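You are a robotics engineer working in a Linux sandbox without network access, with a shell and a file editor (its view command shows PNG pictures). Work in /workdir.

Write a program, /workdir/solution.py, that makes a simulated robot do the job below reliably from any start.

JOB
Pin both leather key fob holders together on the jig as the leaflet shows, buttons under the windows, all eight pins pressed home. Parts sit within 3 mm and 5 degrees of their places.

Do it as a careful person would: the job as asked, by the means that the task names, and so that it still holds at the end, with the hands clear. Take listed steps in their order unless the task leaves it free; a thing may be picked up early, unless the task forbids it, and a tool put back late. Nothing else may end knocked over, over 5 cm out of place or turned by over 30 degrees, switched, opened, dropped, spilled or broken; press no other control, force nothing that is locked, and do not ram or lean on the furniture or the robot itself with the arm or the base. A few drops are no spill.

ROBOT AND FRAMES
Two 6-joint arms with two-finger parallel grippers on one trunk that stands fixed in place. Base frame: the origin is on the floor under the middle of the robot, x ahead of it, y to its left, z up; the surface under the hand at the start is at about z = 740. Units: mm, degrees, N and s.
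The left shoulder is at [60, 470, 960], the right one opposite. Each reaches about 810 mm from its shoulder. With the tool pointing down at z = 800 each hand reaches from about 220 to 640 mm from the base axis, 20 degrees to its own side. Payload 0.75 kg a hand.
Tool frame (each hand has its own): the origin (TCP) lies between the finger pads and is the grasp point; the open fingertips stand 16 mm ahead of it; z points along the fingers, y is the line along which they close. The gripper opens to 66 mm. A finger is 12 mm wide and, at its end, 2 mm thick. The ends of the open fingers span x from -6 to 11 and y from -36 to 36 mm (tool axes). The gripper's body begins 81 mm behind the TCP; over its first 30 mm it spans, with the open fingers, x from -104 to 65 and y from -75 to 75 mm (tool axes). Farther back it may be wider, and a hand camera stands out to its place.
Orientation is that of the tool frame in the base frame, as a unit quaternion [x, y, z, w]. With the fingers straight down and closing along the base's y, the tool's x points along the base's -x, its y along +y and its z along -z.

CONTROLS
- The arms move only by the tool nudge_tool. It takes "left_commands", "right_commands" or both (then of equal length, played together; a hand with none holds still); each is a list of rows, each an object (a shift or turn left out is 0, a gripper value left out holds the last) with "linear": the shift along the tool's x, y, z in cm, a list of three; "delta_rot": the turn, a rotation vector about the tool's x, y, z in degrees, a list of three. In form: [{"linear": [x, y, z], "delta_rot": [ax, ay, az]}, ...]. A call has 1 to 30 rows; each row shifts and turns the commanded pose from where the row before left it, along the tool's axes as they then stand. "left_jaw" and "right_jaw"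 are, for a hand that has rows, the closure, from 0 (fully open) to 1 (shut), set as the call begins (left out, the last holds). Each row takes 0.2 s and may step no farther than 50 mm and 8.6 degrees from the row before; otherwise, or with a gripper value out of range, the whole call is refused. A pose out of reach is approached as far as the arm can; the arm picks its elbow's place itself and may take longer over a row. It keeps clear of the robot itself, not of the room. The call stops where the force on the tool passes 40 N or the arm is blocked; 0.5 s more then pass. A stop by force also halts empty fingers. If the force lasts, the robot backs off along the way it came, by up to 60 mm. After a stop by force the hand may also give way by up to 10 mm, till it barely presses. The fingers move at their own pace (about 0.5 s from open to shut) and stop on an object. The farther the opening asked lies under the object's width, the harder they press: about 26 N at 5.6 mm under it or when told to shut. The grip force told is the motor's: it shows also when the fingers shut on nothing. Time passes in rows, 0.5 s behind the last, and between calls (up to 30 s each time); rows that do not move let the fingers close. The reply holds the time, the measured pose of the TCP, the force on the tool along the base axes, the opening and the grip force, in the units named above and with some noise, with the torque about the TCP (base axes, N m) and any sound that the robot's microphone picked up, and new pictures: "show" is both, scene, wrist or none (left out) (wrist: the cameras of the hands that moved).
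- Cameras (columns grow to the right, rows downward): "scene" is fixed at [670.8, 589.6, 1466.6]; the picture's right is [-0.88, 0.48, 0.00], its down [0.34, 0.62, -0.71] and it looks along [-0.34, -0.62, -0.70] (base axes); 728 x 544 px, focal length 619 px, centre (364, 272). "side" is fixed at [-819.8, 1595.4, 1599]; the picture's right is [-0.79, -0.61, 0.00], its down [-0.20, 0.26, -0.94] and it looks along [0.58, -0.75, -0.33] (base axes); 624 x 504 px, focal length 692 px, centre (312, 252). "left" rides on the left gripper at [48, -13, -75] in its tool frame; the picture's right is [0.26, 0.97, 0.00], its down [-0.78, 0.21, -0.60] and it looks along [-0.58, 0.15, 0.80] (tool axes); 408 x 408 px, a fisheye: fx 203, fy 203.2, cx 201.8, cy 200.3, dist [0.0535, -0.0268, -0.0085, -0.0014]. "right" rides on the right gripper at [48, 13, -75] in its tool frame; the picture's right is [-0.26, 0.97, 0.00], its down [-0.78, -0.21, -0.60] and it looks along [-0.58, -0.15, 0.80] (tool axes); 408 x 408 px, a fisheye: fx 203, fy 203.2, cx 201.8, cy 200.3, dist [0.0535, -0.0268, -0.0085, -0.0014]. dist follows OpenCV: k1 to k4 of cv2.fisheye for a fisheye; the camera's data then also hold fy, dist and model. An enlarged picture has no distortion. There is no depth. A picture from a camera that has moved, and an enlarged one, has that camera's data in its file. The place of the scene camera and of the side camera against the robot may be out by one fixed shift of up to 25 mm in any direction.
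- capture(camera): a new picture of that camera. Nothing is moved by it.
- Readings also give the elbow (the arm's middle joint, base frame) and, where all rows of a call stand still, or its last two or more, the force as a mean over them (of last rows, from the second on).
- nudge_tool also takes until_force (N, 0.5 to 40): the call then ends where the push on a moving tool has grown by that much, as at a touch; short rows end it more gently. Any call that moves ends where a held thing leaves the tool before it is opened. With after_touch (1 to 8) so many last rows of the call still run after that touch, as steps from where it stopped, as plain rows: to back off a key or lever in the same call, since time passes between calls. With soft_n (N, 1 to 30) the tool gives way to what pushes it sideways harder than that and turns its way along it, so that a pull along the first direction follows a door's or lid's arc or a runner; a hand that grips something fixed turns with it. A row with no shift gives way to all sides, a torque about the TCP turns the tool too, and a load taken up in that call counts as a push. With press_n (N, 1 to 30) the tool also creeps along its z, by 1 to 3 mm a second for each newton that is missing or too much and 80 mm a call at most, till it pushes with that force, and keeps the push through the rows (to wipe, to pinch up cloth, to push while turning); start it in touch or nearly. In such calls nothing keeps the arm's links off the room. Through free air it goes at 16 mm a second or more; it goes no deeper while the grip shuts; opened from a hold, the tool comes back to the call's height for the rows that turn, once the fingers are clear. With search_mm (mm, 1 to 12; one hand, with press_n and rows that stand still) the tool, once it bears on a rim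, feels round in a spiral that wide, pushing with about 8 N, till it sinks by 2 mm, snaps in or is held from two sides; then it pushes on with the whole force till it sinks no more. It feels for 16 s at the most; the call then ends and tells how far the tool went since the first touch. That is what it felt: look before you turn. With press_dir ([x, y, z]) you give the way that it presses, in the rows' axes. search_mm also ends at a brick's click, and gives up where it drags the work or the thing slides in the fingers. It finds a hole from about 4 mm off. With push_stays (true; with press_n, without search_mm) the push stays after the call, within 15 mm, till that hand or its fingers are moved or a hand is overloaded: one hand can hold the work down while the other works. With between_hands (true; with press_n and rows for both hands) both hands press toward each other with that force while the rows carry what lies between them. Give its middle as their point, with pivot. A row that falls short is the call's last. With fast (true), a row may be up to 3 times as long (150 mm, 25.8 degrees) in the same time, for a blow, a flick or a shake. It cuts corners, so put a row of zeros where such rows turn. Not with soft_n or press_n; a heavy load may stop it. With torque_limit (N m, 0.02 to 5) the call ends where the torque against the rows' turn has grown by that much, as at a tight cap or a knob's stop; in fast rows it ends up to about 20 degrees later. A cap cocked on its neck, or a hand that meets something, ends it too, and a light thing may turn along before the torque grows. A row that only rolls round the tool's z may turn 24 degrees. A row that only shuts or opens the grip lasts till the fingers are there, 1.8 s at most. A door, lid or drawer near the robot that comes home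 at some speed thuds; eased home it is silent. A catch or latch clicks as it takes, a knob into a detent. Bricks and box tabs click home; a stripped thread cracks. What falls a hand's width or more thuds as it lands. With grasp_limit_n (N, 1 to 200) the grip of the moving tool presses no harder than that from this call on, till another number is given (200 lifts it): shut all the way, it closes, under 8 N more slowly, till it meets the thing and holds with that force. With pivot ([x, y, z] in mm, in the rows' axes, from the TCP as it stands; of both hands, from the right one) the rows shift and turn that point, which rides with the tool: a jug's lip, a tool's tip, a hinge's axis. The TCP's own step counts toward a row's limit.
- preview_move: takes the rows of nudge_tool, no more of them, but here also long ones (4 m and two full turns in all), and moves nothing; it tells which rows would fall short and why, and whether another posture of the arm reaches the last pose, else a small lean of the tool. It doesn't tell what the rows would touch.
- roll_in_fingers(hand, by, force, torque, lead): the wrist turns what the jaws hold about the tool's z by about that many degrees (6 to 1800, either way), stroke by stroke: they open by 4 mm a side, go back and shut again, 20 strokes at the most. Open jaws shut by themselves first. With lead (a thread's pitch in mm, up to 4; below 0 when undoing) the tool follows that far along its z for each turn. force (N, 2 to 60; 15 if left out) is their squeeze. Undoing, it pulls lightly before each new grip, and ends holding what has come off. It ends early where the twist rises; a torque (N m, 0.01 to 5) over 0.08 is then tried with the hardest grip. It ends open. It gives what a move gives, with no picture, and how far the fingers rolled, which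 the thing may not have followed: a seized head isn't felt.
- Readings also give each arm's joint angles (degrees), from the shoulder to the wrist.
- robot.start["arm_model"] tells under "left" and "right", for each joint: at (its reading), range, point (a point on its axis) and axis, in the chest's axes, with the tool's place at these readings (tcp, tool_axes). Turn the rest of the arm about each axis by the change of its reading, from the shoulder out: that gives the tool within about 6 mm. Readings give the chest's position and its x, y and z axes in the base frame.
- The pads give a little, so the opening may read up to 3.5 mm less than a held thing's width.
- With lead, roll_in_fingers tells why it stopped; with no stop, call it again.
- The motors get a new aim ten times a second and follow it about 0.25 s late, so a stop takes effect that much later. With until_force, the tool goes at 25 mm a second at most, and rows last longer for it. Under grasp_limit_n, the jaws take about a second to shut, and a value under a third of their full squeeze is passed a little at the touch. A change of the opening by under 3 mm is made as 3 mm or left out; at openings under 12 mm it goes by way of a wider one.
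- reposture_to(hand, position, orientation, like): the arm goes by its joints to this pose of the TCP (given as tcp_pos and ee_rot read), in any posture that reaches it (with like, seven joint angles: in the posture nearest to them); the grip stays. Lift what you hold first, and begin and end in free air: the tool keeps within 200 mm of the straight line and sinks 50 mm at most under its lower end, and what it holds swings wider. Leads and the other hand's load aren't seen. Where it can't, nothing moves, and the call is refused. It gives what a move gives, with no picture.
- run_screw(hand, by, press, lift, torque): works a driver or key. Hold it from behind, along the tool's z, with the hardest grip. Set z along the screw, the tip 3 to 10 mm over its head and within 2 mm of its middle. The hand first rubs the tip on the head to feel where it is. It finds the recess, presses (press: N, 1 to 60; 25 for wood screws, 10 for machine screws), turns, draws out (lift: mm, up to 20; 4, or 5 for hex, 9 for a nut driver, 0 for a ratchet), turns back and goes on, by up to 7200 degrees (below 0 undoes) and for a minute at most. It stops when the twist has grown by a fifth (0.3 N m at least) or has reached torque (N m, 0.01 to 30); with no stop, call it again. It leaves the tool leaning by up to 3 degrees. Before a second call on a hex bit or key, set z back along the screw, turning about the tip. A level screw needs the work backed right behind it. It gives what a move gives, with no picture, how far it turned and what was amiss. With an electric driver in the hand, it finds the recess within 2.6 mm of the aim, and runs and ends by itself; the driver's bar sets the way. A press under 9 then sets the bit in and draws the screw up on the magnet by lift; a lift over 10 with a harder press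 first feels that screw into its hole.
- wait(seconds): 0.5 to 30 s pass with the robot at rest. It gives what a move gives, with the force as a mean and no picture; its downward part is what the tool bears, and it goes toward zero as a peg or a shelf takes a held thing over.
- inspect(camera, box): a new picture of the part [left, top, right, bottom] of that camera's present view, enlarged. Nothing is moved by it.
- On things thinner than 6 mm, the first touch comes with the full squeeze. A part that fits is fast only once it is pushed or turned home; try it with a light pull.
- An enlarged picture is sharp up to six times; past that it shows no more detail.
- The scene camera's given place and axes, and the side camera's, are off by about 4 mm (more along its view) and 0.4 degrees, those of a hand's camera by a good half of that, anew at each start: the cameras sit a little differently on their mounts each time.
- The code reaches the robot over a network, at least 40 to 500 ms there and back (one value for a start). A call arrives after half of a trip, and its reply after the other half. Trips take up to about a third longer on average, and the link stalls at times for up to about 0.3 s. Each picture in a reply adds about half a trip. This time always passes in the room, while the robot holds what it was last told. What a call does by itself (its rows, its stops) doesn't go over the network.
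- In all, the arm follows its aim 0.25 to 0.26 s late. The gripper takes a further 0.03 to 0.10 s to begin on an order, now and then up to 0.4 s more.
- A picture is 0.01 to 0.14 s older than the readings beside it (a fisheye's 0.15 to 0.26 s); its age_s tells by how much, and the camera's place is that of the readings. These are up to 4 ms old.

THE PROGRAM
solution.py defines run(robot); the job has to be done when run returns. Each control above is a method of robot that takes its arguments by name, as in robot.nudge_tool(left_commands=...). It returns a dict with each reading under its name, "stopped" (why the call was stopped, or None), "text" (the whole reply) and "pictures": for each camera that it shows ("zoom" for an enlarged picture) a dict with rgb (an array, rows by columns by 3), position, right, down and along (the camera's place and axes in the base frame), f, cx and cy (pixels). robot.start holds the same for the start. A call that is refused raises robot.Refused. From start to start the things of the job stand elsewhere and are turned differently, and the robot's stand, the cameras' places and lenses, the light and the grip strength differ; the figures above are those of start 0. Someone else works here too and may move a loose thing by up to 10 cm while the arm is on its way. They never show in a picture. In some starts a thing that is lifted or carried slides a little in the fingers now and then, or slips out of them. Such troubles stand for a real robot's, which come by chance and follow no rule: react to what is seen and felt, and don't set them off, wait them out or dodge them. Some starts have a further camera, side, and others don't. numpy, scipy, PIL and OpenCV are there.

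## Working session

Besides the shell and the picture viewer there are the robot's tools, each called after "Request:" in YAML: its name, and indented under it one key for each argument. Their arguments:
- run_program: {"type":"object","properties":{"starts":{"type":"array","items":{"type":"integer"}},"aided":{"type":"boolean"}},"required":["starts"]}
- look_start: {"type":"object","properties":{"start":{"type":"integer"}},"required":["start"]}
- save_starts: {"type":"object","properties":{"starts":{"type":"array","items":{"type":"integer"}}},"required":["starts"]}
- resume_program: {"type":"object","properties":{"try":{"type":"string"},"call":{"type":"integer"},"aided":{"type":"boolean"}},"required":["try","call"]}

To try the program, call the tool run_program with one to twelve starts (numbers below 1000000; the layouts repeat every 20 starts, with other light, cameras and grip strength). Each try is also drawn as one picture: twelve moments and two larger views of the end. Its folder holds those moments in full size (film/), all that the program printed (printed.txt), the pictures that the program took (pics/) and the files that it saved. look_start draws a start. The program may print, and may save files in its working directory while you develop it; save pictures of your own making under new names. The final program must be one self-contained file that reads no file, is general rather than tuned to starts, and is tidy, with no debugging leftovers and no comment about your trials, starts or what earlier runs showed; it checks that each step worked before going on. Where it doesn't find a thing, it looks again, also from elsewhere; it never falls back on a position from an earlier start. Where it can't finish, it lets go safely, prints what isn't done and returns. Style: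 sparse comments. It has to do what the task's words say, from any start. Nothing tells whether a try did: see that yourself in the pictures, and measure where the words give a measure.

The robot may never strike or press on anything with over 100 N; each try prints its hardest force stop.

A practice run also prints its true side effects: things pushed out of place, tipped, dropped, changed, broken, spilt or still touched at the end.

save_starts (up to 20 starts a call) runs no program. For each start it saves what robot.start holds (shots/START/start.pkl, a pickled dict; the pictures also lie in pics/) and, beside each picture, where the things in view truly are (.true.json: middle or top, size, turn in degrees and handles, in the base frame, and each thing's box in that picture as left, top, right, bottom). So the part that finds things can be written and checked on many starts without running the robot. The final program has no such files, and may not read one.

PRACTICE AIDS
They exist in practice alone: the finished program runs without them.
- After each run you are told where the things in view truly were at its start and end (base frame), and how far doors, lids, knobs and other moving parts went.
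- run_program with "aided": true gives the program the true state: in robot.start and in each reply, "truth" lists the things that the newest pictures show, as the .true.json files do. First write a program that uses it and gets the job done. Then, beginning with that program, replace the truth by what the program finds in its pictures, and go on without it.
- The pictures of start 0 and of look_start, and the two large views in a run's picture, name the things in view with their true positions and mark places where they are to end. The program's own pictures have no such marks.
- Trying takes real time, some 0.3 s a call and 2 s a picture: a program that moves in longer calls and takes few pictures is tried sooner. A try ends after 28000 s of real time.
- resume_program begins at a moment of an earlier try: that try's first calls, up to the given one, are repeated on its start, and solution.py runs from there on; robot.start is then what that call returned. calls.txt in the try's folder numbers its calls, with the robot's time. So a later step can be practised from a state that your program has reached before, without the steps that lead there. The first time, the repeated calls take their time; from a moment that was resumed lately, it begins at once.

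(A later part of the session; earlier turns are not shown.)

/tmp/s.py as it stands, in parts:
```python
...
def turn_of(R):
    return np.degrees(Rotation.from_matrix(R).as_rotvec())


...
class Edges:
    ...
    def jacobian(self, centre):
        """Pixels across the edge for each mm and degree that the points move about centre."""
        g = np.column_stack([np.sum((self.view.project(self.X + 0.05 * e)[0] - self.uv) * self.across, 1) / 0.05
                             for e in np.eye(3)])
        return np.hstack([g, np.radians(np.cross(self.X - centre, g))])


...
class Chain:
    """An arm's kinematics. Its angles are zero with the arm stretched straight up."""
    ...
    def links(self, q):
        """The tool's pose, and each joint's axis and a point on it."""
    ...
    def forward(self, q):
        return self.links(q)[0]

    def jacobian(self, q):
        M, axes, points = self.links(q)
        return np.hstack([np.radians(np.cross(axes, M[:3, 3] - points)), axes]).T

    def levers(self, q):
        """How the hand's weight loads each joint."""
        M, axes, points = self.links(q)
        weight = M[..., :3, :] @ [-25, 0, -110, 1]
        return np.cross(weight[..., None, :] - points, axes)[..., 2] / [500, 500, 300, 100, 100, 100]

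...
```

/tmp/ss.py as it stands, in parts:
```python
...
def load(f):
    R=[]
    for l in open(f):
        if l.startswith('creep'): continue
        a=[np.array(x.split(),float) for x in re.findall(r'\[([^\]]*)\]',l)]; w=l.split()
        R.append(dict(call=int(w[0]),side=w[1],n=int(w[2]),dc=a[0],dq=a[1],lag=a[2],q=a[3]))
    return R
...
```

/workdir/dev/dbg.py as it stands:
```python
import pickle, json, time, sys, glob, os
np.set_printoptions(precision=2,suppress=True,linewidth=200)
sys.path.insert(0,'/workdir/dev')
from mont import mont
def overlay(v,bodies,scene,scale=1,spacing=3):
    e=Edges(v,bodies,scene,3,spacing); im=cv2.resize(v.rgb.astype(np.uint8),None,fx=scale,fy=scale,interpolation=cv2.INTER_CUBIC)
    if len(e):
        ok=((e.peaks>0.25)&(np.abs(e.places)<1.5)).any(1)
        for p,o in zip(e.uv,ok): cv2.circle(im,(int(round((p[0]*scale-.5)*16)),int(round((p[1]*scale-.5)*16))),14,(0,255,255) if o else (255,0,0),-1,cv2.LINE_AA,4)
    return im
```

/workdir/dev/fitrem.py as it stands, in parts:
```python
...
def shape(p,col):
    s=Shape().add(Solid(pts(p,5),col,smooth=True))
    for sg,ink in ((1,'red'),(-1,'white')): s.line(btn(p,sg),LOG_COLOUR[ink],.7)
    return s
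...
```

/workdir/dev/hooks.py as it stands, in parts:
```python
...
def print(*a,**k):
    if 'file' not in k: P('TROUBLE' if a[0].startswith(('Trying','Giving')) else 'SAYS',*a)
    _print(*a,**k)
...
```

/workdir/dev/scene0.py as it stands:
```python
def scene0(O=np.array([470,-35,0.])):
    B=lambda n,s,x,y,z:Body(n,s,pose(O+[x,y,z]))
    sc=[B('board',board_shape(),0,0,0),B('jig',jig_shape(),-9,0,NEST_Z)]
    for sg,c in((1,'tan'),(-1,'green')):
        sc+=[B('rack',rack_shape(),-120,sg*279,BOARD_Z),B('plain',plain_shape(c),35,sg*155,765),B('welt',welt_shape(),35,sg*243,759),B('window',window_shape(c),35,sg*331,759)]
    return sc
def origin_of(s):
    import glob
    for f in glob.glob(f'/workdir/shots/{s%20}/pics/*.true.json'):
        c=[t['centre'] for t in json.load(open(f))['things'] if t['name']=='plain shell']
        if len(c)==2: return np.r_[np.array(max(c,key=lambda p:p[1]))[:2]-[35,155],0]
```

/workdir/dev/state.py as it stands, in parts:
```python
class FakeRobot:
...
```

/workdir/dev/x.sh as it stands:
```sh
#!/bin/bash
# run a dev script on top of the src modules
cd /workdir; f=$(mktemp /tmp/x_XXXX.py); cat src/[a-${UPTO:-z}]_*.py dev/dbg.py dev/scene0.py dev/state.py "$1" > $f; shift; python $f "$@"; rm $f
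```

```bash
cd /workdir; cat > /tmp/t12.py <<'X'
np.set_printoptions(precision=2,suppress=True,linewidth=220)
D=pickle.load(open('/tmp/lagD.pkl','rb'))
rows=[]
for k,(s,side,R) in enumerate(D):
    ch=Chain(FakeRobot(s).start,side); seg=0
    for n,r in enumerate(R):
        seg+=r['turned']; M=ch.forward(r['c'])
        for j in range(6):
            cs=np.vstack([r['c0'],r['way']])[:,j]; d=np.diff(cs); w=np.sign(d[-1]); run=0
            for x in d[::-1]:
                if np.sign(x)!=w: break
                run+=abs(x)
            mv=(r['q']-r['q0'])[j]
            if (run>[0.6,2.4,1.4,1,1,1][j] or (not r['turned'] and w*mv>[.1,.3,.3,.3,.3,.3][j])) and r['q'][2]>35 and r['q'][4]>20 and n>0:
                rows.append((k,j,w,r['lev'][j],r['G'][j],M,(r['q']-r['c'])[j],seg,r['tag'],side))
def solve(mode):
    X=[];Y=[];Wt=[]
    for k,j,w,l,G,M,y,seg,tag,side in rows:
        x=np.zeros(24+8*12); x[4*j:4*j+4]=[1,l*(j<5),-w,-w*abs(l)*(j==1)]; o=24+12*k; p=M[:3,3]-[330,0,1000]; Rm=M[:3,:3]
        if 'base' in mode: x[o:o+3]=G[:3]; x[o+3:o+6]=G[3:]+np.radians(np.cross(p,G[:3]))
        if 'rot' in mode: x[o+3:o+6]=G[3:]
        if 'shift' in mode: x[o:o+3]=G[:3]
        if 'tool' in mode: x[o+6:o+9]=G[:3]@Rm; x[o+9:o+12]=G[3:]@Rm
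        if 'joint' in mode: x[o+6+j]=1
        X.append(x); Y.append(y); Wt.append(1/np.sqrt(np.sum((G*[.22,.22,.4,.25,.25,.25])**2)+.03**2))
    X,Y,Wt=map(np.array,(X,Y,Wt)); A=X*Wt[:,None]; c=np.linalg.solve(A.T@A+0.05*np.eye(A.shape[1]),A.T@(Y*Wt)); e=Y-X@c; J=np.array([r[1] for r in rows])
    print(mode,'chi',(e*Wt).std().round(3),'rms',np.array([e[J==j].std() for j in range(6)]),'chi',np.array([(e*Wt)[J==j].std() for j in range(6)]))
    return c,e,Wt
for mode in ([],['joint'],['rot'],['rot','shift'],['base'],['tool'],['base','tool'],['rot','shift','tool']):
    c,e,Wt=solve(mode)
    if mode in (['base'],['tool'],['rot','shift'],['rot']): print(c[:24].reshape(6,4).T); print(c[24:].reshape(8,12))
X
dev/x.sh /tmp/t12.py
```

```text
[] chi 1.054 rms [0.17 0.17 0.3  0.66 0.27 0.48] chi [1.11 1.33 1.15 1.19 0.74 0.77]
['joint'] chi 0.966 rms [0.17 0.17 0.29 0.46 0.26 0.45] chi [1.11 1.32 1.12 0.84 0.72 0.7 ]
['rot'] chi 0.973 rms [0.17 0.16 0.31 0.49 0.26 0.43] chi [1.2  1.28 1.18 0.87 0.71 0.68]
[[-0.01 -0.69  0.17 -0.09  0.12  0.01]
 [ 0.    1.21 -0.21  0.21  0.21  0.  ]
 [ 0.16  0.08  0.42  0.17  0.23  0.21]
 [ 0.    0.76  0.    0.    0.    0.  ]]
[[ 0.    0.    0.   -0.11  0.02 -0.06  0.    0.    0.    0.    0.    0.  ]
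 [ 0.    0.    0.    0.17  0.07 -0.06  0.    0.    0.    0.    0.    0.  ]
 [ 0.    0.    0.   -0.35 -0.03  0.17  0.    0.    0.    0.    0.    0.  ]
 [ 0.    0.    0.    0.04 -0.01 -0.2   0.    0.    0.    0.    0.    0.  ]
 [ 0.    0.    0.   -0.24  0.04  0.01  0.    0.    0.    0.    0.    0.  ]
 [ 0.    0.    0.    0.24  0.09 -0.14  0.    0.    0.    0.    0.    0.  ]
 [ 0.    0.    0.   -0.05  0.03 -0.04  0.    0.    0.    0.    0.    0.  ]
 [ 0.    0.    0.    0.29  0.14 -0.09  0.    0.    0.    0.    0.    0.  ]]
['rot', 'shift'] chi 0.931 rms [0.19 0.17 0.27 0.43 0.25 0.43] chi [1.17 1.31 1.04 0.75 0.7  0.68]
[[-0.02 -0.81  0.19 -0.1   0.16 -0.  ]
 [ 0.    1.1   0.11  0.21  0.17  0.  ]
 [ 0.14  0.08  0.42  0.17  0.22  0.21]
 [ 0.    0.75  0.    0.    0.    0.  ]]
[[ 1.42 -1.51  0.38 -0.3  -0.11 -0.06  0.    0.    0.    0.    0.    0.  ]
 [ 0.74  1.93  0.01  0.35  0.03 -0.01  0.    0.    0.    0.    0.    0.  ]
 [ 0.59 -1.65 -0.21 -0.47 -0.05  0.06  0.    0.    0.    0.    0.    0.  ]
 [ 1.16  1.32  0.02  0.16 -0.14 -0.16  0.    0.    0.    0.    0.    0.  ]
 [ 1.36 -0.98  0.42 -0.35 -0.08  0.    0.    0.    0.    0.    0.    0.  ]
 [ 0.88  1.84 -0.17  0.43  0.03 -0.08  0.    0.    0.    0.    0.    0.  ]
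 [ 1.01 -1.72  0.2  -0.25 -0.06 -0.08  0.    0.    0.    0.    0.    0.  ]
 [ 0.3   1.27 -0.63  0.38  0.21 -0.05  0.    0.    0.    0.    0.    0.  ]]
['base'] chi 0.783 rms [0.11 0.15 0.25 0.29 0.21 0.33] chi [0.88 1.17 0.97 0.47 0.58 0.53]
[[-0.01 -0.16  0.15  0.02  0.01 -0.02]
 [ 0.    1.28  0.29  0.5   0.24  0.  ]
 [ 0.14  0.08  0.41  0.17  0.21  0.19]
 [ 0.    0.77  0.    0.    0.    0.  ]]
[[ 1.28 -0.92  9.49 -0.86 -0.69  0.07  0.    0.    0.    0.    0.    0.  ]
 [ 1.3   1.18  9.26  0.88 -0.7  -0.12  0.    0.    0.    0.    0.    0.  ]
 [ 1.03 -0.97  9.68 -1.02 -0.71  0.16  0.    0.    0.    0.    0.    0.  ]
 [ 1.33  0.96  8.02  0.62 -0.92 -0.1   0.    0.    0.    0.    0.    0.  ]
 [ 0.56 -0.61  9.73 -0.97 -0.65 -0.02  0.    0.    0.    0.    0.    0.  ]
 [ 0.82  0.93  8.7   0.77 -0.7  -0.02  0.    0.    0.    0.    0.    0.  ]
 [ 0.86 -0.9   8.8  -0.79 -0.57  0.06  0.    0.    0.    0.    0.    0.  ]
 [ 0.59  0.85  9.39  0.94 -0.57  0.    0.    0.    0.    0.    0.    0.  ]]
['tool'] chi 1.009 rms [0.17 0.17 0.29 0.62 0.25 0.41] chi [1.1  1.32 1.11 1.14 0.7  0.66]
[[-0.   -0.8   0.01 -0.11  0.15  0.03]
 [ 0.    1.23  0.02  0.38  0.06  0.  ]
 [ 0.14  0.12  0.42  0.17  0.22  0.2 ]
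 [ 0.    0.72  0.    0.    0.    0.  ]]
[[ 0.    0.    0.    0.    0.    0.    0.13  0.47  0.58 -0.12  0.01  0.16]
 [ 0.    0.    0.    0.    0.    0.    0.18 -0.16  0.67  0.02  0.05 -0.2 ]
 [ 0.    0.    0.    0.    0.    0.    0.09  0.23  0.48 -0.06  0.14  0.15]
 [ 0.    0.    0.    0.    0.    0.   -0.85 -0.62  0.51  0.02 -0.05 -0.02]
 [ 0.    0.    0.    0.    0.    0.   -0.31  0.38  0.43 -0.1   0.01  0.19]
 [ 0.    0.    0.    0.    0.    0.   -1.07 -0.13  0.55 -0.03 -0.16 -0.18]
 [ 0.    0.    0.    0.    0.    0.   -0.39  0.48  0.57 -0.08 -0.03  0.17]
 [ 0.    0.    0.    0.    0.    0.   -0.62 -0.57  0.52  0.19 -0.14 -0.24]]
['base', 'tool'] chi 0.765 rms [0.12 0.15 0.24 0.29 0.21 0.33] chi [0.89 1.13 0.94 0.47 0.56 0.52]
['rot', 'shift', 'tool'] chi 0.901 rms [0.18 0.16 0.27 0.41 0.25 0.4 ] chi [1.16 1.28 1.01 0.71 0.67 0.64]
```

```bash
cd /workdir; cat > /tmp/t13.py <<'X'
np.set_printoptions(precision=2,suppress=True,linewidth=220)
D=pickle.load(open('/tmp/lagD.pkl','rb'))
rows=[]; G0=[]
for k,(s,side,R) in enumerate(D):
    st=FakeRobot(s).start; ch=Chain(st,side); seg=0; q0=R[0]['c0']; M0=ch.forward(q0); J0=ch.jacobian(q0); G0.append((q0,ch.levers(q0)))
    for n,r in enumerate(R):
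        seg+=r['turned']; M,axes,pts=ch.links(r['c']); arms=np.array([np.cross(p-pts,axes)[:,2] for p in (pts[2],pts[4],pts[4]+M[:3,2]*100,pts[4]+M[:3,0]*100)])
        for j in range(6):
            cs=np.vstack([r['c0'],r['way']])[:,j]; d=np.diff(cs); w=np.sign(d[-1]); run=0
            for x in d[::-1]:
                if np.sign(x)!=w: break
                run+=abs(x)
            mv=(r['q']-r['q0'])[j]
            if (run>[0.6,2.4,1.4,1,1,1][j] or (not r['turned'] and w*mv>[.1,.3,.3,.3,.3,.3][j])) and r['q'][2]>35 and r['q'][4]>20 and n>0:
                G=r['G'][j]; H=np.r_[G[:3],G[3:]+np.radians(np.cross(M[:3,3]-M0[:3,3],G[:3]))]@J0
                rows.append(dict(k=k,j=j,w=w,l=r['lev'][j],G=G,H=H,y=(r['q']-r['c'])[j],seg=seg,tag=r['tag'],arms=arms[:,j],n=n,mv=mv,last=d[-1]))
def solve(mode):
    X=[];Y=[];Wt=[]
    for r in rows:
        j,w,l=r['j'],r['w'],r['l']; x=np.zeros(48+6+8*6); x[8*j:8*j+4]=[1*('const' in mode),l*(j<5),-w,-w*abs(l)*(j in(1,2))]
        if 'links' in mode and j==1: x[8*j+4:8*j+8]=[r['arms'][0]/500,(r['arms'][2]-r['arms'][1])/500,-w*r['arms'][0]/500,0]
        if 'links' in mode and j==2: x[8*j+4:8*j+8]=[(r['arms'][2]-r['arms'][1])/300,0,0,0]
        x[48:54]=-r['H']*G0[r['k']][1]; o=54+6*r['k']; x[o:o+6]=-r['H']*0.1
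        X.append(x); Y.append(r['y']); Wt.append(1/np.sqrt(np.sum((r['G']*[.22,.22,.4,.13,.13,.13])**2)+.03**2))
    X,Y,Wt=map(np.array,(X,Y,Wt)); A=X*Wt[:,None]; c=np.linalg.solve(A.T@A+np.diag([0.05]*54+[1]*48),A.T@(Y*Wt)); e=Y-X@c; J=np.array([r['j'] for r in rows])
    print(mode,'chi',(e*Wt).std().round(3),'rms',np.array([e[J==j].std() for j in range(6)]),'chi',np.array([(e*Wt)[J==j].std() for j in range(6)]))
    print(c[:48].reshape(6,8).T); print('start lag/lever',c[48:54]); print(c[54:].reshape(8,6)*0.1)
    return c,e,Wt
for mode in ([],['const'],['links'],['links','const']): c,e,Wt=solve(mode)
print(np.array([g[1] for g in G0]))
for j in (1,2,4):
  for tag in ('far','sink','home','side','rise'):
    for w in (1,-1):
        i=[n for n,r in enumerate(rows) if r['j']==j and r['tag']==tag and r['w']==w]
        if len(i)>3: print(j,tag,w,len(i),'mean %.2f sd %.2f'%(e[i].mean(),e[i].std()))
X
dev/x.sh /tmp/t13.py
```

```text
[] chi 1.297 rms [0.11 0.15 0.25 0.29 0.21 0.33] chi [1.46 1.72 1.67 0.88 1.06 0.97]
[[0.   0.   0.   0.   0.   0.  ]
 [0.   1.22 0.46 0.53 0.24 0.  ]
 [0.15 0.06 0.32 0.18 0.21 0.18]
 [0.   0.78 0.1  0.   0.   0.  ]
 [0.   0.   0.   0.   0.   0.  ]
 [0.   0.   0.   0.   0.   0.  ]
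 [0.   0.   0.   0.   0.   0.  ]
 [0.   0.   0.   0.   0.   0.  ]]
start lag/lever [0.   0.9  0.37 0.05 0.16 2.58]
[[-0.   -0.03  0.09 -0.02 -0.05  0.03]
 [ 0.01 -0.05  0.09  0.01 -0.01 -0.1 ]
 [ 0.01  0.01 -0.03  0.01  0.08  0.15]
 [ 0.03  0.07 -0.12 -0.11  0.07 -0.06]
 [-0.01 -0.   -0.    0.03 -0.02 -0.04]
 [-0.04  0.05 -0.05  0.05  0.02 -0.07]
 [ 0.01 -0.08  0.07  0.03 -0.11  0.05]
 [-0.02  0.04 -0.03  0.05 -0.   -0.02]]
['const'] chi 1.294 rms [0.11 0.15 0.25 0.29 0.21 0.33] chi [1.46 1.72 1.67 0.87 1.06 0.97]
[[ 0.01 -0.1   0.13  0.01 -0.01 -0.01]
 [ 0.    1.28  0.33  0.51  0.24  0.  ]
 [ 0.15  0.05  0.34  0.17  0.21  0.18]
 [ 0.    0.8   0.08  0.    0.    0.  ]
 [ 0.    0.    0.    0.    0.    0.  ]
 [ 0.    0.    0.    0.    0.    0.  ]
 [ 0.    0.    0.    0.    0.    0.  ]
 [ 0.    0.    0.    0.    0.    0.  ]]
start lag/lever [0.   0.85 0.38 0.   0.18 2.28]
[[-0.01 -0.03  0.09 -0.01 -0.05  0.02]
 [ 0.02 -0.06  0.09  0.02 -0.01 -0.1 ]
 [-0.    0.02 -0.03  0.03  0.08  0.14]
 [ 0.03  0.07 -0.13 -0.09  0.08 -0.07]
 [-0.01  0.01 -0.    0.03 -0.02 -0.05]
 [-0.03  0.04 -0.06  0.06  0.02 -0.06]
 [ 0.01 -0.08  0.08  0.03 -0.12  0.04]
 [-0.    0.04 -0.03  0.06 -0.   -0.01]]
['links'] chi 1.285 rms [0.11 0.15 0.25 0.29 0.21 0.33] chi [1.46 1.67 1.67 0.88 1.07 0.97]
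[[ 0.    0.    0.    0.    0.    0.  ]
 [ 0.    0.86  0.46  0.49  0.22  0.  ]
 [ 0.15  0.16  0.32  0.17  0.21  0.18]
 [ 0.    0.63  0.1   0.    0.    0.  ]
 [ 0.    0.7   0.17  0.    0.    0.  ]
 [ 0.   -0.12  0.    0.    0.    0.  ]
 [ 0.    0.18  0.    0.    0.    0.  ]
 [ 0.    0.    0.    0.    0.    0.  ]]
start lag/lever [ 0.    0.79  0.37 -0.1   0.25  1.46]
[[-0.03 -0.04  0.09 -0.02 -0.05  0.01]
 [ 0.03 -0.06  0.1   0.01 -0.01 -0.08]
 [-0.02  0.03 -0.04  0.02  0.08  0.12]
 [ 0.03  0.07 -0.13 -0.08  0.07 -0.07]
 [-0.02  0.01 -0.    0.02 -0.02 -0.07]
 [-0.01  0.04 -0.06  0.05  0.02 -0.03]
 [-0.01 -0.08  0.07  0.02 -0.11  0.03]
 [ 0.02  0.04 -0.03  0.04  0.    0.01]]
['links', 'const'] chi 1.281 rms [0.11 0.15 0.25 0.29 0.21 0.33] chi [1.46 1.66 1.66 0.88 1.06 0.96]
[[ 0.01  0.29  0.13  0.01 -0.02 -0.01]
 [ 0.    0.44  0.32  0.49  0.23  0.  ]
 [ 0.15  0.24  0.34  0.17  0.21  0.18]
 [ 0.    0.5   0.08  0.    0.    0.  ]
 [ 0.    1.17  0.16  0.    0.    0.  ]
 [ 0.   -0.01  0.    0.    0.    0.  ]
 [ 0.    0.3   0.    0.    0.    0.  ]
 [ 0.    0.    0.    0.    0.    0.  ]]
start lag/lever [ 0.    0.87  0.39 -0.    0.1   1.97]
[[-0.01 -0.04  0.09 -0.01 -0.06  0.02]
 [ 0.02 -0.06  0.09  0.02 -0.01 -0.09]
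 [-0.    0.02 -0.03  0.03  0.07  0.13]
 [ 0.03  0.07 -0.13 -0.09  0.08 -0.06]
 [-0.01  0.   -0.    0.03 -0.02 -0.06]
 [-0.03  0.04 -0.06  0.06  0.02 -0.05]
 [ 0.01 -0.07  0.08  0.03 -0.12  0.04]
 [-0.    0.05 -0.04  0.06  0.   -0.01]]
[[ 0.    0.88  1.05 -0.2   0.14  0.  ]
 [ 0.    0.89  1.04  0.19  0.14 -0.  ]
 [ 0.    0.96  1.04 -0.2   0.14  0.  ]
 [ 0.    0.8   1.07  0.12  0.2  -0.  ]
 [ 0.    0.98  1.04 -0.2   0.13  0.  ]
 [ 0.    0.79  1.04  0.19  0.15 -0.  ]
 [ 0.    0.87  1.05 -0.2   0.14  0.  ]
 [ 0.    0.86  1.03  0.21  0.11 -0.  ]]
1 far 1 96 mean -0.04 sd 0.19
1 far -1 113 mean 0.00 sd 0.17
1 sink 1 355 mean 0.01 sd 0.12
1 home 1 5 mean -0.03 sd 0.10
1 side 1 15 mean 0.01 sd 0.08
1 rise -1 99 mean 0.01 sd 0.15
2 far 1 109 mean -0.05 sd 0.29
2 far -1 109 mean 0.00 sd 0.32
2 sink 1 187 mean 0.03 sd 0.21
2 sink -1 34 mean 0.06 sd 0.21
2 home 1 15 mean 0.00 sd 0.19
2 home -1 33 mean -0.04 sd 0.15
2 side -1 32 mean -0.03 sd 0.19
2 rise -1 71 mean -0.01 sd 0.24
4 far 1 114 mean -0.00 sd 0.25
4 far -1 102 mean 0.09 sd 0.24
4 sink 1 16 mean -0.02 sd 0.23
4 sink -1 350 mean -0.02 sd 0.19
4 home 1 22 mean 0.04 sd 0.19
4 home -1 7 mean -0.24 sd 0.10
4 side 1 27 mean 0.00 sd 0.18
4 side -1 6 mean -0.15 sd 0.12
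4 rise 1 98 mean -0.00 sd 0.22
```

```bash
cd /workdir; cat >> /tmp/t13.py <<'X'
c,e,Wt=solve([])
for r,x in zip(rows,e): r['e']=x
for j in range(6):
    R=[r for r in rows if r['j']==j]; out=[]
    for same in (True,False):
        for lo,hi in ((1,1),(2,3),(4,8),(9,30)):
            P=np.array([(a['e'],b['e']) for i,a in enumerate(R) for b in R[i+1:i+31] if a['k']==b['k'] and (a['seg']==b['seg'])==same and lo<=b['n']-a['n']<=hi])
            if len(P)>15: out.append('%s %d-%d: %.2f (%d)'%('same' if same else 'other',lo,hi,np.corrcoef(P.T)[0,1],len(P)))
    print(j,out)
# ML fit of noise levels
from scipy.optimize import minimize
def nll(p):
    p=np.exp(p); tot=0; groups={}
    for r in rows: groups.setdefault((r['k'],r['seg']),[]).append(r)
    for g in groups.values():
        G=np.array([r['G'] for r in g]); n=np.array([r['n'] for r in g]); j=np.array([r['j'] for r in g]); y=np.array([r['e'] for r in g]); same=n[:,None]==n
        S=(G*np.array([p[0],p[0],p[1],p[2],p[2],p[2]])**2)@G.T*same+(G*np.array([p[3],p[3],p[4],p[5],p[5],p[5]])**2)@G.T+np.diag(np.where(j<3,p[6],p[7])**2)+(j[:,None]==j)*p[8]**2
        tot+=y@np.linalg.solve(S,y)+np.linalg.slogdet(S)[1]
    return tot/2
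r=minimize(nll,np.log([.2,.4,.05,.2,.2,.15,.03,.03,.03]),method='L-BFGS-B'); print('move xy,z,rot | turn xy,z,rot | white big, wrist | per turn joint',np.exp(r.x).round(3))
X
dev/x.sh /tmp/t13.py | tail -7
```

```text
0 ['same 1-1: 0.51 (30)', 'same 2-3: 0.21 (47)', 'same 4-8: 0.10 (86)', 'same 9-30: -0.20 (24)', 'other 4-8: 0.05 (80)', 'other 9-30: -0.03 (611)']
1 ['same 1-1: 0.65 (276)', 'same 2-3: 0.38 (372)', 'same 4-8: 0.25 (297)', 'other 1-1: 0.04 (205)', 'other 2-3: -0.02 (388)', 'other 4-8: -0.03 (1167)', 'other 9-30: -0.03 (6979)']
2 ['same 1-1: 0.67 (184)', 'same 2-3: 0.33 (197)', 'same 4-8: 0.09 (257)', 'same 9-30: -0.27 (71)', 'other 1-1: 0.08 (186)', 'other 2-3: -0.01 (338)', 'other 4-8: -0.03 (766)', 'other 9-30: -0.03 (4976)']
3 ['same 1-1: 0.79 (314)', 'same 2-3: 0.64 (490)', 'same 4-8: 0.39 (572)', 'same 9-30: 0.35 (134)', 'other 1-1: 0.20 (187)', 'other 2-3: -0.06 (369)', 'other 4-8: 0.04 (1178)', 'other 9-30: 0.00 (6792)']
4 ['same 1-1: 0.79 (302)', 'same 2-3: 0.62 (449)', 'same 4-8: 0.41 (421)', 'same 9-30: -0.01 (69)', 'other 1-1: 0.08 (229)', 'other 2-3: -0.02 (451)', 'other 4-8: 0.01 (1393)', 'other 9-30: 0.01 (7858)']
5 ['same 1-1: 0.79 (365)', 'same 2-3: 0.65 (586)', 'same 4-8: 0.49 (729)', 'same 9-30: 0.55 (157)', 'other 1-1: 0.19 (219)', 'other 2-3: 0.00 (469)', 'other 4-8: -0.03 (1581)', 'other 9-30: -0.01 (8931)']
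move xy,z,rot | turn xy,z,rot | white big, wrist | per turn joint [0.58 0.5  0.05 0.36 0.5  0.1  0.05 0.04 0.04]
```

```bash
cd /workdir; sed -i '/^for j in range(6):$/,$d' /tmp/t13.py; sed -i '/^for mode in/d; /^print(np.array(\[g/d; /^for j in (1,2,4)/,/if len(i)>3/d' /tmp/t13.py; cat >> /tmp/t13.py <<'X'
from scipy.optimize import minimize
from scipy.linalg import cho_factor,cho_solve
groups=[]
for k,(s,side,R) in enumerate(D):
    ch=Chain(FakeRobot(s).start,side); F=[]; Pos=[]
    for r in R:
        M=ch.forward(np.vstack([r['c0'],r['way']])); dist=np.linalg.norm(np.diff(M[:,:3,3],axis=0),axis=1).sum(); ang=sum(np.linalg.norm(turn_of(M[i+1,:3,:3]@M[i,:3,:3].T)) for i in range(len(M)-1))
        F.append([1,dist,len(r['way']),ang*r['turned'],r['turned'],np.sqrt(dist)]); Pos.append(M[-1,:3,3])
    F=np.cumsum(F,0); Pos=np.array(Pos); g=[r for r in rows if r['k']==k]
    for a in range(0,len(g),120):
        h=g[a:a+120]; n=np.array([r['n'] for r in h])
        groups.append((np.array([r['G'] for r in h]),np.abs(F[n][:,None]-F[n]),np.array([r['j'] for r in h]),np.array([r['e'] for r in h]),np.linalg.norm(Pos[n][:,None]-Pos[n],axis=2)))
def nll(p,use):
    p=np.exp(p); tot=0; m=len(use)
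    for G,F,j,y,dp in groups:
        F=np.dstack([F,dp,dp**2])[:,:,use]
        S=(G[:,:3]*np.array([p[0],p[0],p[1]])**2)@G[:,:3].T*np.exp(-F@p[5:5+m])+(G[:,3:]*p[2]**2)@G[:,3:].T*np.exp(-F@p[5+m:])+np.diag(np.where(j<3,p[3],p[4])**2)
        c=cho_factor(S); tot+=y@cho_solve(c,y)+2*np.log(np.diag(c[0])).sum()
    return tot/2
names=['call','dist','rows','angle','turned','sqrt','sep','sep2']; init=np.array([.2,.05,.1,.1,.5,.1,.05,.005])
for use in ([0,4],[1,4],[2,4],[5,4],[0,1,4],[0,1,2,3,4],[7,4],[0,7,4],[0,6,4]):
    r=minimize(nll,np.log(np.r_[.7,.7,.11,.03,.03,init[use],init[use]]),args=(use,),method='L-BFGS-B',options=dict(maxiter=40)); print([names[u] for u in use],'nll %.1f'%r.fun,np.exp(r.x).round(3).tolist(),flush=True)
X
time dev/x.sh /tmp/t13.py | tail -9
```

```text
['call', 'turned'] nll -5342.4 [0.718, 0.713, 0.122, 0.053, 0.038, 0.334, 2.077, 0.07, 1.511]
['dist', 'turned'] nll -5426.8 [0.744, 0.751, 0.125, 0.054, 0.03, 0.05, 0.001, 0.015, 0.605]
['rows', 'turned'] nll -5406.2 [0.729, 0.73, 0.124, 0.053, 0.033, 0.195, 0.66, 0.048, 1.186]
['sqrt', 'turned'] nll -5406.8 [0.728, 0.724, 0.124, 0.052, 0.032, 0.136, 0.465, 0.033, 1.26]
['call', 'dist', 'turned'] nll -5431.0 [0.745, 0.754, 0.125, 0.053, 0.029, 0.044, 0.039, 0.022, 0.0, 0.015, 0.567]
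['call', 'dist', 'rows', 'angle', 'turned'] nll -5437.4 [0.74, 0.741, 0.125, 0.052, 0.029, 0.001, 0.023, 0.1, 0.02, 0.008, 0.0, 0.015, 0.0, 0.693, 0.026]
['sep2', 'turned'] nll -5220.6 [0.61, 0.547, 0.127, 0.069, 0.034, 144.419, 0.511, 0.002, 2.282]
['call', 'sep2', 'turned'] nll -5408.1 [0.721, 0.741, 0.125, 0.053, 0.033, 0.224, 0.002, 0.358, 0.017, 0.001, 2.014]
['call', 'sep', 'turned'] nll -5420.6 [0.743, 0.742, 0.126, 0.053, 0.026, 0.109, 0.032, 0.061, 0.018, 0.014, 1.117]
real	0m37.915s
user	1m6.224s
sys	0m0.073s
```

```bash
cd /workdir; cp -r src /tmp/src_037; cat > /tmp/t14.py <<'X'
np.set_printoptions(precision=3,suppress=True,linewidth=220)
D=pickle.load(open('/tmp/lagD.pkl','rb'))
# creep inside the dead band
for j in range(6):
    X=[];Y=[]
    for s,side,R in D:
        for r in R:
            if r['turned']: continue
            sag=(r['lev']*[0,1.22,.46,.52,.24,0])[j]; play=(np.array([.15,.06,.42,.18,.21,.18])+[0,.78,0,0,0,0]*abs(r['lev']))[j]
            dc=(r['c']-r['c0'])[j]; mv=(r['q']-r['q0'])[j]; lag0=(r['q0']-r['c0'])[j]
            if abs(mv)<[.08,.15,.12,.1,.1,.1][j]: X.append([dc,lag0,1]); Y.append(mv)
    X,Y=np.array(X),np.array(Y); c=np.linalg.lstsq(X,Y,rcond=None)[0]; print(j,len(Y),c,(Y-X@c).std(),X[:,0].std())
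s,side,R=D[1]
for r in R[14:60]: print(r['tag'],(r['c']-r['c0']).round(2),(r['q']-r['q0']).round(2),(r['q']-r['c']).round(2))
X
dev/x.sh /tmp/t14.py
```

```text
0 770 [ 0.063 -0.069  0.   ] 0.023527106064069214 0.12857273476232808
1 417 [ 0.081 -0.076  0.021] 0.037595632990974986 0.3054871602599606
2 472 [ 0.07  -0.079 -0.   ] 0.038608849993207094 0.3282055805753305
3 349 [ 0.086 -0.009 -0.002] 0.0382939336339218 0.14725117165063784
4 332 [ 0.065 -0.036 -0.004] 0.03734175953452694 0.21686756401351157
5 282 [ 0.062 -0.024  0.001] 0.038440100882296525 0.20141269478657664
sink [ 0.12  0.35  0.2   0.49 -0.49 -0.5 ] [-0.    0.37  0.32  0.61 -0.6  -0.47] [-0.12 -0.34 -0.58 -0.23  0.55  0.53]
sink [ 0.    0.23  0.11  0.35 -0.27 -0.41] [-0.    0.32  0.1   0.47 -0.35 -0.73] [-0.12 -0.25 -0.59 -0.11  0.46  0.2 ]
sink [-0.36  0.34  0.32  0.88 -0.33 -1.27] [-0.18  0.11  0.51  0.83 -0.27 -1.09] [ 0.07 -0.49 -0.4  -0.16  0.52  0.38]
sink [ 0.09  0.14  0.22  0.35 -0.32 -0.35] [-0.02  0.16  0.21  0.34 -0.32 -0.43] [-0.04 -0.47 -0.41 -0.17  0.52  0.3 ]
home [ 0.13  0.13 -0.93 -0.92  0.55  1.16] [ 0.05  0.19 -0.21 -0.67 -0.03  0.93] [-0.12 -0.41  0.32  0.09 -0.06  0.07]
home [ 0.01 -0.05 -0.2  -0.26  0.18  0.31] [-0.    0.01 -0.37 -0.4   0.44  0.38] [-0.13 -0.35  0.14 -0.06  0.2   0.14]
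side [ 0.11  0.27 -0.37 -0.16  0.02  0.26] [ 0.01  0.13 -0.45 -0.26  0.08  0.43] [-0.23 -0.49  0.06 -0.16  0.26  0.31]
rise [ 0.   -4.11 -1.51 -3.81  3.2   4.69] [ 0.17 -2.78 -0.81 -3.14  2.56  3.86] [-0.06  0.84  0.76  0.52 -0.38 -0.52]
far [-0.27 -3.7  -3.58 -5.07  6.14  6.4 ] [-0.02 -3.41 -3.97 -5.31  6.34  7.  ] [ 0.19  1.13  0.37  0.28 -0.18  0.09]
far [-22.03  -6.96  21.13 -24.42   5.4   25.04] [-21.97  -8.54  20.61 -24.11   5.79  24.7 ] [ 0.25 -0.45 -0.15  0.59  0.21 -0.25]
sink [-0.32  1.22  0.17  0.2  -1.36 -0.56] [-0.29  1.34  0.13  0.22 -1.28 -0.47] [ 0.28 -0.32 -0.19  0.61  0.28 -0.16]
sink [-0.12  0.62  0.28  0.12 -0.88 -0.27] [-0.09  0.64  0.15  0.19 -0.99 -0.3 ] [ 0.31 -0.3  -0.32  0.68  0.16 -0.19]
sink [-0.07  0.26  0.29  0.07 -0.54 -0.16] [-0.    0.09  0.27  0.03 -0.33 -0.08] [ 0.38 -0.47 -0.34  0.63  0.37 -0.11]
sink [-0.05  0.21 -0.6  -0.03  0.39  0.  ] [-0.28  0.15 -0.01 -0.01  0.01 -0.24] [ 0.15 -0.52  0.24  0.66 -0.02 -0.35]
sink [ 0.18 -0.05  0.71  0.03 -0.67  0.11] [-0.01  0.1   0.05  0.03 -0.27  0.03] [-0.04 -0.37 -0.41  0.65  0.38 -0.43]
sink [-0.37  0.57 -0.07  0.14 -0.47 -0.5 ] [-0.08  0.34  0.16  0.16 -0.37 -0.32] [ 0.24 -0.6  -0.18  0.67  0.47 -0.25]
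sink [-0.05  0.26  0.1   0.05 -0.35 -0.11] [-0.04  0.41 -0.01  0.03 -0.33 -0.1 ] [ 0.25 -0.45 -0.29  0.65  0.49 -0.24]
sink [ 0.01  0.11  0.01  0.01 -0.13 -0.01] [-0.03  0.16  0.01 -0.01 -0.13 -0.01] [ 0.21 -0.4  -0.3   0.63  0.48 -0.24]
side [-0.11 -0.27 -0.62 -0.08  0.89  0.01] [-0.13 -0.   -0.2   0.03  0.54  0.02] [ 0.19 -0.13  0.12  0.74  0.13 -0.24]
rise [ 0.01 -4.1  -1.76 -0.39  4.56  0.61] [-0.11 -3.01 -1.51  0.07  4.09 -0.03] [ 0.07  0.96  0.37  1.19 -0.34 -0.88]
far [ 0.2  -4.22 -3.92 -0.67  8.1   1.08] [-0.01 -4.18 -4.26 -0.91  8.41  1.09] [-0.13  1.    0.04  0.96 -0.02 -0.87]
far [  32.71   -2.15   23.25  -73.67  -23.58 -230.51] [  32.59   -3.79   22.86  -74.3   -23.27 -229.88] [-0.26 -0.64 -0.36  0.33  0.29 -0.23]
sink [ 0.89  1.14  0.93 -2.8  -0.13  4.06] [ 0.82  1.41  0.81 -3.   -0.21  4.  ] [-0.32 -0.36 -0.48  0.14  0.21 -0.3 ]
sink [ 0.04  0.88  0.38 -1.92 -0.36  2.29] [ 0.36  0.77  0.24 -1.34 -0.05  1.94] [ 0.   -0.47 -0.61  0.71  0.52 -0.65]
sink [-0.2   0.42  0.27 -1.18 -0.32  1.2 ] [-0.03  0.41  0.36 -1.43 -0.34  1.46] [ 0.17 -0.49 -0.53  0.46  0.5  -0.39]
sink [-0.    0.31  0.12 -0.69 -0.11  0.8 ] [ 0.04  0.26  0.35 -0.89 -0.17  1.1 ] [ 0.22 -0.54 -0.3   0.25  0.44 -0.1 ]
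sink [-0.04  0.63  0.23 -1.41 -0.23  1.61] [-0.02  0.74  0.03 -1.27 -0.32  1.34] [ 0.23 -0.43 -0.5   0.39  0.35 -0.37]
sink [-0.04  0.37  0.12 -0.82 -0.13  0.92] [ 0.01  0.45  0.06 -0.95 -0.09  1.08] [ 0.28 -0.35 -0.57  0.27  0.39 -0.21]
home [-0.04  0.05  0.04 -0.16 -0.04  0.15] [-0.02  0.02  0.03  0.03 -0.03 -0.  ] [ 0.29 -0.38 -0.58  0.45  0.4  -0.36]
home [-0.02 -0.08 -0.05  0.2   0.01 -0.25] [ 0.    0.02  0.02 -0.01 -0.    0.01] [ 0.32 -0.28 -0.51  0.25  0.39 -0.1 ]
home [-0.03  0.05  0.01 -0.12 -0.03  0.11] [ 0.01 -0.04  0.07 -0.02  0.   -0.03] [ 0.37 -0.37 -0.44  0.34  0.43 -0.23]
home [-0.    0.06  0.05 -0.19 -0.02  0.22] [-0.18  0.04  0.15 -0.5  -0.17  0.4 ] [ 0.19 -0.4  -0.35  0.03  0.28 -0.05]
home [-0.31 -1.36 -1.77  4.88  0.6  -5.97] [-0.18 -0.08 -1.21  4.72  0.3  -5.57] [ 0.32  0.88  0.22 -0.13 -0.02  0.35]
home [ 0.22  0.32  1.04 -2.05 -0.24  2.59] [-0.01 -0.07  0.32 -1.79  0.01  2.19] [ 0.09  0.49 -0.5   0.13  0.22 -0.06]
side [-0.05  1.    0.59 -2.61 -0.41  3.  ] [-0.03  0.08  0.56 -2.42 -0.34  2.69] [ 0.11 -0.43 -0.53  0.32  0.29 -0.37]
rise [  0.01  -5.3   -1.86   8.19   1.75 -10.13] [ 0.   -4.33 -1.01  7.59  1.38 -9.44] [ 0.1   0.54  0.32 -0.28 -0.08  0.32]
far [ -0.    -6.15  -3.44  12.33   4.41 -14.98] [ -0.22  -6.31  -3.05  12.2    3.85 -15.06] [-0.12  0.39  0.7  -0.41 -0.65  0.24]
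far [-19.56  46.42 -60.5   84.65   3.11 224.83] [-19.41  46.03 -62.34  85.09   4.74 224.81] [ 0.03 -0.   -1.14  0.03  0.99  0.22]
sink [ 0.29  0.75  0.34  0.43 -1.09 -0.43] [ 0.06  0.86  0.28  0.41 -1.19 -0.3 ] [-0.2   0.11 -1.2   0.01  0.89  0.34]
sink [ 0.11  0.54 -0.8  -0.22  0.18  0.33] [ 0.1   0.46 -0.03  0.02  0.06  0.03] [-0.21  0.03 -0.43  0.24  0.77  0.04]
sink [-0.24  0.11  1.31  1.01 -1.15 -1.4 ] [ 0.02  0.01  0.9   0.85 -1.09 -1.24] [ 0.05 -0.07 -0.83  0.09  0.82  0.21]
sink [ 0.16  0.53 -1.14 -0.48  0.47  0.68] [ 0.01  0.25 -0.04 -0.12  0.04  0.27] [-0.1  -0.35  0.26  0.45  0.4  -0.21]
sink [ 0.02 -0.01  1.45  0.88 -1.26 -1.11] [-0.02  0.15  0.63  0.63 -0.94 -0.88] [-0.14 -0.19 -0.55  0.2   0.72  0.02]
home [-0.02  0.31 -1.51 -0.74  1.05  0.92] [ 0.04  0.33 -0.89 -0.54  0.58  0.68] [-0.09 -0.17  0.07  0.4   0.25 -0.22]
side [ 0.32 -0.05  0.87  0.29 -0.86 -0.21] [ 0.27  0.07  0.05  0.03 -0.26  0.01] [-0.14 -0.05 -0.75  0.14  0.85 -0.  ]
rise [ 0.   -2.74 -2.29 -2.24  3.77  2.68] [ 0.03 -0.73 -1.88 -2.39  3.09  2.73] [-0.11  1.97 -0.34 -0.01  0.17  0.05]
```

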